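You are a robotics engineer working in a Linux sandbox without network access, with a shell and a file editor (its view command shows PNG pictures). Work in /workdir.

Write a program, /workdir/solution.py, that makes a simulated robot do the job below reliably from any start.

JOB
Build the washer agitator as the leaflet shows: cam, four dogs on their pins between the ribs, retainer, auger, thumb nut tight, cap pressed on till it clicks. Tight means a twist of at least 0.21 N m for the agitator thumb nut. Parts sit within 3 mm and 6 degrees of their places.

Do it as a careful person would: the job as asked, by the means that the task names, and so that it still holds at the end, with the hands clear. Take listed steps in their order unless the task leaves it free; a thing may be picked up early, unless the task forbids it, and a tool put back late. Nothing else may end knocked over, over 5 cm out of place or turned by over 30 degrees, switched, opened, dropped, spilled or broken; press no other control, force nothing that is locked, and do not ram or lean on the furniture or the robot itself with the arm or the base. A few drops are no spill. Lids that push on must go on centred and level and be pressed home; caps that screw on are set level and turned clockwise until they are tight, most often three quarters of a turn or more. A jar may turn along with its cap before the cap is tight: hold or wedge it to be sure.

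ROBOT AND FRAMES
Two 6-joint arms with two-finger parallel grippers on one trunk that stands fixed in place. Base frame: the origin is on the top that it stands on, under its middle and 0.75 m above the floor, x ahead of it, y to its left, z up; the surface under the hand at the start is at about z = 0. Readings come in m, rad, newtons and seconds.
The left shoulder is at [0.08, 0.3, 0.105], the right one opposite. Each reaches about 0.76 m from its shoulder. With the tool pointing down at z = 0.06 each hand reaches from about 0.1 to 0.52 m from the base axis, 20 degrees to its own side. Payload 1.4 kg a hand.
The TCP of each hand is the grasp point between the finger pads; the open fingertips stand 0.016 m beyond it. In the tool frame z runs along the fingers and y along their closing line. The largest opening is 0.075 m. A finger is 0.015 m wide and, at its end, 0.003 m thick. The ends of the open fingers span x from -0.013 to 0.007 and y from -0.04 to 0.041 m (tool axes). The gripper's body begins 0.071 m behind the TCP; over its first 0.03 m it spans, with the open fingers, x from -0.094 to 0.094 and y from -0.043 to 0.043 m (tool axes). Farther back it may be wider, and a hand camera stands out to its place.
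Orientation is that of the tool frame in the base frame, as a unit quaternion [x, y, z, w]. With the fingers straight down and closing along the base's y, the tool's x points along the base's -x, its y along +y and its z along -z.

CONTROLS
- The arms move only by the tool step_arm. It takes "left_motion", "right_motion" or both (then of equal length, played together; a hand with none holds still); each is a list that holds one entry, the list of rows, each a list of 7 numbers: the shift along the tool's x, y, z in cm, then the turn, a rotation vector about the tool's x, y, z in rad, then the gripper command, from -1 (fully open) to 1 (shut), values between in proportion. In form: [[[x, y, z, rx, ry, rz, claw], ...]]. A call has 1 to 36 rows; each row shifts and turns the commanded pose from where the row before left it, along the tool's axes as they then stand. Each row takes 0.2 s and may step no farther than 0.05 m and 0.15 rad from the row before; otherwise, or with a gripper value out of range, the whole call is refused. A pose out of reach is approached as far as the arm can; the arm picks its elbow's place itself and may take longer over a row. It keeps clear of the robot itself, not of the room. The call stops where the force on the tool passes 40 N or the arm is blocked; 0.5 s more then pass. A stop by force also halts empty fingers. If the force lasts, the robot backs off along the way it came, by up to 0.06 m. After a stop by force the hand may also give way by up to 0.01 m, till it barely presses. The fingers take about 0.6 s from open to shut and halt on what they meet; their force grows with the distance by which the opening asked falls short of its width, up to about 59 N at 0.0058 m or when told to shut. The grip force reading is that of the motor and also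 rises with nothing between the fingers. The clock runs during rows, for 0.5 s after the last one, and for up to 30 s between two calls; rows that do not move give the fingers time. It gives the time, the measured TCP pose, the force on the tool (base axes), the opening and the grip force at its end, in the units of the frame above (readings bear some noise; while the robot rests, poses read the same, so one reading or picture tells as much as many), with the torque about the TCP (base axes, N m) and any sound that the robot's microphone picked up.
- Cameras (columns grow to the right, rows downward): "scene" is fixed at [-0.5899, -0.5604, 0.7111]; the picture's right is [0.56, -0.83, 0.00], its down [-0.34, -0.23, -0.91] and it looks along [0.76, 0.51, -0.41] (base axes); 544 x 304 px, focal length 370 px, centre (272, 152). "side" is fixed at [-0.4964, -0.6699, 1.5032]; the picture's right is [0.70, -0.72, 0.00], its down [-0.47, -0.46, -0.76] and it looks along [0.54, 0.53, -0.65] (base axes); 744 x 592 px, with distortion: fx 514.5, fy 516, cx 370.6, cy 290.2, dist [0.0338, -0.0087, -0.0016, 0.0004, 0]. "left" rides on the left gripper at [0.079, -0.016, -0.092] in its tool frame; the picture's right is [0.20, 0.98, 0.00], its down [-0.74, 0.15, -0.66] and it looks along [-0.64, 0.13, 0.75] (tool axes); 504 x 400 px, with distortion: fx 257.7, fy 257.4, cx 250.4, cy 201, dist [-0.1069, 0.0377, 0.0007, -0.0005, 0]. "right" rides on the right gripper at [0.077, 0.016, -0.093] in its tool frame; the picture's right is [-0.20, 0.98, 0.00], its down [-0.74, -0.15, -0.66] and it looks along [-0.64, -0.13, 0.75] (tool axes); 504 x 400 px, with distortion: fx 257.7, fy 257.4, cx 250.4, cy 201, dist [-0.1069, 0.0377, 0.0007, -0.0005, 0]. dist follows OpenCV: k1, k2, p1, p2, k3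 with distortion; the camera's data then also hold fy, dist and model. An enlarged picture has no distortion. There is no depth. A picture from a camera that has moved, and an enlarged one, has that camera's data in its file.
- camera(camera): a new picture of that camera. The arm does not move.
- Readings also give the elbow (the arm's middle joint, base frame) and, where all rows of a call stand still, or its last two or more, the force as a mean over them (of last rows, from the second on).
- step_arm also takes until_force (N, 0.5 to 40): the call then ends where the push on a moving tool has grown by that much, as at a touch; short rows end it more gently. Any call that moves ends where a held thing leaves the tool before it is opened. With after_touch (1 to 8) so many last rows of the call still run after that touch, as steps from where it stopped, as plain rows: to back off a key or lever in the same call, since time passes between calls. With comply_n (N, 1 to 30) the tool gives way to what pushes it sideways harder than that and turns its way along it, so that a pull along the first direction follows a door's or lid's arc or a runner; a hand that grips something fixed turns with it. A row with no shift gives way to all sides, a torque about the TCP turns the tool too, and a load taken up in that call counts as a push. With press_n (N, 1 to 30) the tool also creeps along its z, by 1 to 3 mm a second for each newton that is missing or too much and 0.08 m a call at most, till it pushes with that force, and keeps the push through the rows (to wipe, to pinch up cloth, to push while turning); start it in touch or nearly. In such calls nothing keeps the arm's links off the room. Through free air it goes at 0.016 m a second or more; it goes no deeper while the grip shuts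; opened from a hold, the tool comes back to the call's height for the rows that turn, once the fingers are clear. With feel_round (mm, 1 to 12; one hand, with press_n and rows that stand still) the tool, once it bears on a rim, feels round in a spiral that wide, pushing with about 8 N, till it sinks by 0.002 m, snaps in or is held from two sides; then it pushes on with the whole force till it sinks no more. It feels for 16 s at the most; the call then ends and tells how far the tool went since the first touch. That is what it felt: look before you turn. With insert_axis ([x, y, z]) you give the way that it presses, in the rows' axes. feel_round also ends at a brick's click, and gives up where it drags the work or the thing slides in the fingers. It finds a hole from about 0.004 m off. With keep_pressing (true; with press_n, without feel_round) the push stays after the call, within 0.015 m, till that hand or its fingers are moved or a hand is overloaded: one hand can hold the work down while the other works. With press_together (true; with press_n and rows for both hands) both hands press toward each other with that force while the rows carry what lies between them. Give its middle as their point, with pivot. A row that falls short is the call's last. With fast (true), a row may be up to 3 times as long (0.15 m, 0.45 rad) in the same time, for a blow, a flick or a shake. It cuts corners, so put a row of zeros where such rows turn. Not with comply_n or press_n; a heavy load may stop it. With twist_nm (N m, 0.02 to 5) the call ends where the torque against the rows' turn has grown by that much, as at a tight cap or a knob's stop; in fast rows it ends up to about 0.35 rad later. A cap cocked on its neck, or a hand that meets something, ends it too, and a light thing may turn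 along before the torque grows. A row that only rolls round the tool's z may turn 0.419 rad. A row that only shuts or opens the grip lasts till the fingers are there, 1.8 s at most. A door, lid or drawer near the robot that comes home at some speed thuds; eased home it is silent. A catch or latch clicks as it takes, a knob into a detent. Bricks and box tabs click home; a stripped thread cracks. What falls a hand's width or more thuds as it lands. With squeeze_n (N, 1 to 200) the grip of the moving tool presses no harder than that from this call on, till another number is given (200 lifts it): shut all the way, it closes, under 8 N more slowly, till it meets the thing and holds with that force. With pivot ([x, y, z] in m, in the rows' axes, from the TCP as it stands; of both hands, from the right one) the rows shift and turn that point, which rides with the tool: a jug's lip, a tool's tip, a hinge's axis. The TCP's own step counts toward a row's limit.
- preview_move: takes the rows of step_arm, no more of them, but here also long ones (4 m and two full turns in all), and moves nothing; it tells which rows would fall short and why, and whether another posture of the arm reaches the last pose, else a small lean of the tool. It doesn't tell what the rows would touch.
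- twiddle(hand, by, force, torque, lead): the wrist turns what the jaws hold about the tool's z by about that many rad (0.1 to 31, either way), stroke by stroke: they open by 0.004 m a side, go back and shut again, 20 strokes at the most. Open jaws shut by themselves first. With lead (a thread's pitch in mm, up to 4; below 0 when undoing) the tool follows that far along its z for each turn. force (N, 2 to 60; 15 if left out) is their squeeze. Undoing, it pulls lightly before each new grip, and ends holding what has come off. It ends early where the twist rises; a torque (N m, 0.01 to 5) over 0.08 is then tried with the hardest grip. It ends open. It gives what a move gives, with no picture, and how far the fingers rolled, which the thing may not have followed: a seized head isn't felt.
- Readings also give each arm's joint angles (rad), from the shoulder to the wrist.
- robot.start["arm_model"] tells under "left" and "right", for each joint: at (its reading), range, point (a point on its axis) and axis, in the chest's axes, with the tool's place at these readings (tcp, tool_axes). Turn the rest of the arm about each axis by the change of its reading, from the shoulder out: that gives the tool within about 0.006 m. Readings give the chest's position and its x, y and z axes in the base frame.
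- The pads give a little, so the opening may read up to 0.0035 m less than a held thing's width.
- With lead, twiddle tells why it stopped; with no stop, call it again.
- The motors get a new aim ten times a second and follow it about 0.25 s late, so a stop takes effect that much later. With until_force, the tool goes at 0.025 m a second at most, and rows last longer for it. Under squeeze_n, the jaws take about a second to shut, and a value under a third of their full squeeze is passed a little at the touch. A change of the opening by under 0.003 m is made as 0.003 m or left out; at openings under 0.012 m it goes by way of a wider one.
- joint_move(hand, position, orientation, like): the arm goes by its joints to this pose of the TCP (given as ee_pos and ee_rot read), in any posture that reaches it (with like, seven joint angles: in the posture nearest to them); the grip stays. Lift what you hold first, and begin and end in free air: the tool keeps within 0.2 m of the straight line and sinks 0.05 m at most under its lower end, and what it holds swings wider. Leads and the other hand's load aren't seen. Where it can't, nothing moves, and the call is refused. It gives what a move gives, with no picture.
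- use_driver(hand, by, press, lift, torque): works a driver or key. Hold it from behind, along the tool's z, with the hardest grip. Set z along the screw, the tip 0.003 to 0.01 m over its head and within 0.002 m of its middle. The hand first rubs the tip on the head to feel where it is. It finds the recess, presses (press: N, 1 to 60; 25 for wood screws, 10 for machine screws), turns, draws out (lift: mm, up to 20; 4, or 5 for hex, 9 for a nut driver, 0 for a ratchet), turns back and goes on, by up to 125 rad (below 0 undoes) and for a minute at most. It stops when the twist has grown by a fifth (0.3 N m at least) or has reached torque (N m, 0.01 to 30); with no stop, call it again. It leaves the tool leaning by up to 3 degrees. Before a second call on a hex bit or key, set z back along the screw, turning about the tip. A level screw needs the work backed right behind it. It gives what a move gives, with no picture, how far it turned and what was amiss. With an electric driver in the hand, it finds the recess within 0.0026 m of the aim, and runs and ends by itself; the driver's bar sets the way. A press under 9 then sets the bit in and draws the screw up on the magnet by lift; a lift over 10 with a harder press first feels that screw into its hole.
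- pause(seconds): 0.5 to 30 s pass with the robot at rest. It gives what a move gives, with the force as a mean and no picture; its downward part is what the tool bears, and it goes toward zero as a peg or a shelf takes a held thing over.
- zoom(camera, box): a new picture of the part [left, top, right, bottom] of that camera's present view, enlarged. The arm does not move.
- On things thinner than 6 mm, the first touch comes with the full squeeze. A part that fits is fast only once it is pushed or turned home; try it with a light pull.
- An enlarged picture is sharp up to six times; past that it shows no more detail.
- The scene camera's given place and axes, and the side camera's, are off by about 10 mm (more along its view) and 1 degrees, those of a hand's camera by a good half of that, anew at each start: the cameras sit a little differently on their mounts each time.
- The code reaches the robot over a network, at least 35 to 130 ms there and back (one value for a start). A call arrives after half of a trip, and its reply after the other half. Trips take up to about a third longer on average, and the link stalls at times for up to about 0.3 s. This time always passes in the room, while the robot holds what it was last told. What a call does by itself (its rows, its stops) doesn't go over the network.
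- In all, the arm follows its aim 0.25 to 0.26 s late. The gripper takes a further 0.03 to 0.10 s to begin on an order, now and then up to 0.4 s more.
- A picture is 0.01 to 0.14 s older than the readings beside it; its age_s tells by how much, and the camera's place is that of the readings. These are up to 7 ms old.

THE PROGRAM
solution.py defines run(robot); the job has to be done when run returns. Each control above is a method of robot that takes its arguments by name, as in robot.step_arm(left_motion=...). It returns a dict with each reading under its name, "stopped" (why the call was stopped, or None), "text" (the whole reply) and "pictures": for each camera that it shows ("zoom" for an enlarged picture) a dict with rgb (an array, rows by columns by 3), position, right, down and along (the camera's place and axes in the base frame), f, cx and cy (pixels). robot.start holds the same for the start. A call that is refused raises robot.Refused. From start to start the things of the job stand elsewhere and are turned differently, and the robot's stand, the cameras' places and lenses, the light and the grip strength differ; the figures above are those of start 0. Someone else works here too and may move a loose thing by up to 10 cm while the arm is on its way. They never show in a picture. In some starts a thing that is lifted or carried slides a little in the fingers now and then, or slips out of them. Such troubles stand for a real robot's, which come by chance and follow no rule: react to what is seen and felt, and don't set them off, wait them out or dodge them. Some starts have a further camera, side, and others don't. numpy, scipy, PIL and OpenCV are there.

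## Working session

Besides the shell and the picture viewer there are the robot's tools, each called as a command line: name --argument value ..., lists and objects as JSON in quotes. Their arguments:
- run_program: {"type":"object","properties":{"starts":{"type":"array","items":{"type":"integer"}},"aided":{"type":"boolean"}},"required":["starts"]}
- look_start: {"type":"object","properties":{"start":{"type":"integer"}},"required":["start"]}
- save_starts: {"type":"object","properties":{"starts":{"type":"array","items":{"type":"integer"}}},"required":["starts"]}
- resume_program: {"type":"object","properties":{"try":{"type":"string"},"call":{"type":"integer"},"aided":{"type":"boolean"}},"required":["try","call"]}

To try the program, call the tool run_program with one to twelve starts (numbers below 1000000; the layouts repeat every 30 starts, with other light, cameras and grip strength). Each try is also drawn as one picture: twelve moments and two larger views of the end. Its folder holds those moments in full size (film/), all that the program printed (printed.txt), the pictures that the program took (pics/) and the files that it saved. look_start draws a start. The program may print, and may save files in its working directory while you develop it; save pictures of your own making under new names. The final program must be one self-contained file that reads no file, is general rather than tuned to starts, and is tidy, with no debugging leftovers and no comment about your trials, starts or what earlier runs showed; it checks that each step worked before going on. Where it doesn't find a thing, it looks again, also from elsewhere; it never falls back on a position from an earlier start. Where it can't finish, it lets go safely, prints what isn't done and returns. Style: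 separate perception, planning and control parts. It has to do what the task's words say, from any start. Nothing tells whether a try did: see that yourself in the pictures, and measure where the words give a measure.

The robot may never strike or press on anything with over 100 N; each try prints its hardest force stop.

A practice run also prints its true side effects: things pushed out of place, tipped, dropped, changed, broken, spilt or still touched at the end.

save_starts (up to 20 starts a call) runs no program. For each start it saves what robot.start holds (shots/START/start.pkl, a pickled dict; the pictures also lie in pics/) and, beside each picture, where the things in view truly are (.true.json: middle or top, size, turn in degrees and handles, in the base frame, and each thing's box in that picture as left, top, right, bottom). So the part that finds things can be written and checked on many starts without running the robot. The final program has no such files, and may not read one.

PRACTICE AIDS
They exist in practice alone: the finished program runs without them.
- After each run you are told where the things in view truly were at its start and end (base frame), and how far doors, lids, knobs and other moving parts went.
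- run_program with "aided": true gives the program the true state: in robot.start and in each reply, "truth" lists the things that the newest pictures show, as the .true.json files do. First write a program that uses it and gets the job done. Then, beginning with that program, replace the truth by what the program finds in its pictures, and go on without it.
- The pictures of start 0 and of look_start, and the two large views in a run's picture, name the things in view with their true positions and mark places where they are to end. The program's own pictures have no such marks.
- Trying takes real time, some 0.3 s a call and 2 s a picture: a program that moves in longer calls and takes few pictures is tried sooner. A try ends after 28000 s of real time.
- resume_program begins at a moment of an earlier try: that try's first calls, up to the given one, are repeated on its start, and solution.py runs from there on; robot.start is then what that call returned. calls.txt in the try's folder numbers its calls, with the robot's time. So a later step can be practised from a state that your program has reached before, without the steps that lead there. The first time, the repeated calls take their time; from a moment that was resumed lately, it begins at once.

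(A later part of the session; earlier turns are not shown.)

```bash
cd /workdir && ls runs/047_start164 && head -c 1500 runs/047_start164/calls.txt && grep -n -i "twist\|tight" solution.py | head -40
```

```text
calls.txt
film
film.png
pics
printed.txt
solution.py
1 0.1 s camera
2 0.3 s camera
3 2.6 s step_arm
4 4.8 s step_arm
5 9.3 s step_arm
6 9.4 s camera
7 9.9 s zoom
8 10.2 s zoom
9 10.7 s zoom
10 14.8 s step_arm
11 14.9 s zoom
12 15.5 s zoom
13 15.9 s zoom
14 20.9 s step_arm
15 20.9 s zoom
16 23.8 s step_arm
17 23.8 s zoom
18 30.2 s step_arm
19 30.3 s zoom
20 38.5 s step_arm
21 41.9 s step_arm
22 42.0 s zoom
23 50.2 s step_arm
24 51.4 s step_arm
25 51.4 s zoom
26 54.4 s step_arm
27 54.5 s zoom
28 63.3 s step_arm
29 63.4 s camera
30 64.5 s zoom
31 65.1 s zoom
32 65.6 s zoom
33 67.9 s step_arm
34 72.8 s step_arm
35 73.1 s camera
36 73.7 s zoom
37 74.5 s zoom
38 76.2 s zoom
39 81.5 s step_arm
40 81.6 s zoom
41 83.2 s zoom
42 92.6 s step_arm
43 92.6 s zoom
44 97.2 s step_arm
45 97.3 s zoom
46 106.7 s step_arm
47 109.2 s step_arm
48 109.3 s zoom
49 115.1 s step_arm
50 115.2 s zoom
51 118.5 s step_arm
52 118.6 s zoom
53 123.5 s step_arm
54 123.5 s zoom
55 131.3 s step_arm
56 131.4 s camera
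57 131.8 s zoom
58 133.2 s zoom
59 133.5 s zoom
60 133.9 s zoom
61 134.2 s zoom
62 137.0 s step_arm
63 137.1 s camera
64 150.0 s step_arm
65 154.8 s step_arm
66 154.9 s zoom
67 157.1 s step_arm
68 157.8 s step_arm
69 158.8 s step_arm
70 159.6 s step_arm
71 161.5 s step_arm
72 162.9 s step_arm
73 163.0 s zoom
74 170.1 s step_arm
75 170.2 s zoom
76 171.8 s step_arm
77 172.6 s step_arm
78 173.3 s step_arm
79 174.1 s step_arm
80 174.9 s step_arm
81 175.7 s step_arm
82 176.4 s step_arm
83 177.2 s joint_move
84 178.3 s step_arm
85 179.7 s step_arm
86 179.8 1134:        """Leads the commanded pose through these readings, one row each; tells whether twist_nm stopped it."""
1146:            if reply["stopped"] and "twist_nm" in options and "torque" in reply["stopped"]:
1233:    def twist(self):
1265:SNUG = 0.15  # N m of twist that end a stroke
1266:TIGHT = 0.3  # N m of twist beyond what the idle joints read
1714:    def tighten(self, centre, idle):
1715:        """Creeps on till the twist, less what the idle joints read, shows the nut to be tight."""
1716:        twists = [0.0]
1719:            twists.append(self.arm.twist() - idle)
1720:            if np.mean(twists[-2:]) > TIGHT:
1725:        """Turns the nut clockwise, stroke by stroke, till it is tight."""
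1731:            snug = arm.swing(centre, last - first, 1.5 * MM, twist_nm=SNUG)
1734:            elif self.tighten(centre, np.percentile(idle, 70)):
1740:        raise Setback("the nut does not get tight")
1794:                      ("tighten the thumb nut", self.tighten_nut),
2025:    def tighten_nut(self):
```

```bash
cd /workdir && grep -n -E "open\(|pickle|np\.load|imread|imwrite|truth|\.save\(" solution.py; grep -n "print(" solution.py; grep -n -E "^import|^from" solution.py; for s in $(seq 156 167); do cmp -s solution.py runs/047_start$s/solution.py && echo -n "$s same; "; tr '\n' '|' < runs/047_start$s/printed.txt; echo; done; sed -n 1228,1240p solution.py; sed -n 1710,1742p solution.py
```

```text
1242:    def open(self, opening):
1511:            arm.open(grasp.width + GAPE)
1547:        self.arm.open(self.arm.opening + RELEASE)
1573:            arm.open(max(arm.opening + RELEASE, 30 * MM) if arm.claw == 1 else arm.opening)
1647:            self.arm.open(grasp.width + GAPE)
1675:        arm.open(grasp.width + RELEASE)
1737:            arm.open(grasp.width + RELEASE)
1804:            print("Not done:", "; ".join(name for name, _ in self.steps))
1806:            print("The agitator is built.")
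1820:                print(f"Trying to {name}: {setback}.")
1828:                print(f"Withdrawing: {setback}.")
7:import copy
8:import heapq
9:import itertools
10:from collections import namedtuple
11:from dataclasses import dataclass, field
12:from functools import cached_property
14:import cv2
15:import numpy as np
16:from scipy.ndimage import gaussian_filter1d
17:from scipy.optimize import least_squares
18:from scipy.spatial import ConvexHull
19:from scipy.spatial.transform import Rotation
156 same; The agitator is built.|
157 same; Trying to fit the cam: the right arm was stopped: stopped in row 5 (right hand): the held thing left the tool; the commanded pose is now the measured one.|Trying to fit dog 2: the dog is not where it was.|The agitator is built.|
158 same; Trying to fit the cam: the cam is not where it was.|The agitator is built.|
159 same; The agitator is built.|
160 same; The agitator is built.|
161 same; The agitator is built.|
162 same; The agitator is built.|
163 same; Trying to fit dog 1: the dog is not where it was.|The agitator is built.|
164 same; Trying to fit the retainer: the retainer is not where it was.|The agitator is built.|
165 same; The agitator is built.|
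166 same; The agitator is built.|
167 same; The agitator is built.|
            self.wiggle(radius)
            if -self.miss(goal, point)[2] < height - 1.5 * MM:
                height = self.lower(goal, point, leeway=0)
        return height

    def twist(self):
        """The torque about the vertical, as a mean over a moment at rest."""
        self.follow([self.aim] * 3)
        return self.reading("torque")[2]

    def push_down(self, force):
        down = self.read_pose[:3, :3].T @ -UP
        self.follow([self.aim] * 15, press_n=force, insert_axis=down.tolist(), keep_pressing=True)
            self.scene.standing.remove(nut)
            arm.load = load
        raise Setback("the nut's thread does not take")

    def tighten(self, centre, idle):
        """Creeps on till the twist, less what the idle joints read, shows the nut to be tight."""
        twists = [0.0]
        for _ in range(20):
            self.arm.swing(centre, -2 * DEG)
            twists.append(self.arm.twist() - idle)
            if np.mean(twists[-2:]) > TIGHT:
                return True
        return False

    def screw_home(self, nut):
        """Turns the nut clockwise, stroke by stroke, till it is tight."""
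        arm, idle = self.arm, [0.1]
        grasp, first, last = self.widest_arc(nut.pose[:3, 3], NUT.grasps)
        for _ in range(50):
            self.grip_to_turn(nut, grasp, first, FIRM_SQUEEZE)
            centre, start = nut.pose[:3, 3], arm.tool
            snug = arm.swing(centre, last - first, 1.5 * MM, twist_nm=SNUG)
            if not snug:
                idle.append(arm.reading("torque")[2])
            elif self.tighten(centre, np.percentile(idle, 70)):
                self.let_go()
                return
            arm.open(grasp.width + RELEASE)
            arm.relax()
            arm.swing(centre, offset(start, arm.tool)[5] % (2 * np.pi))
        raise Setback("the nut does not get tight")

    def press_home(self, cap):
```

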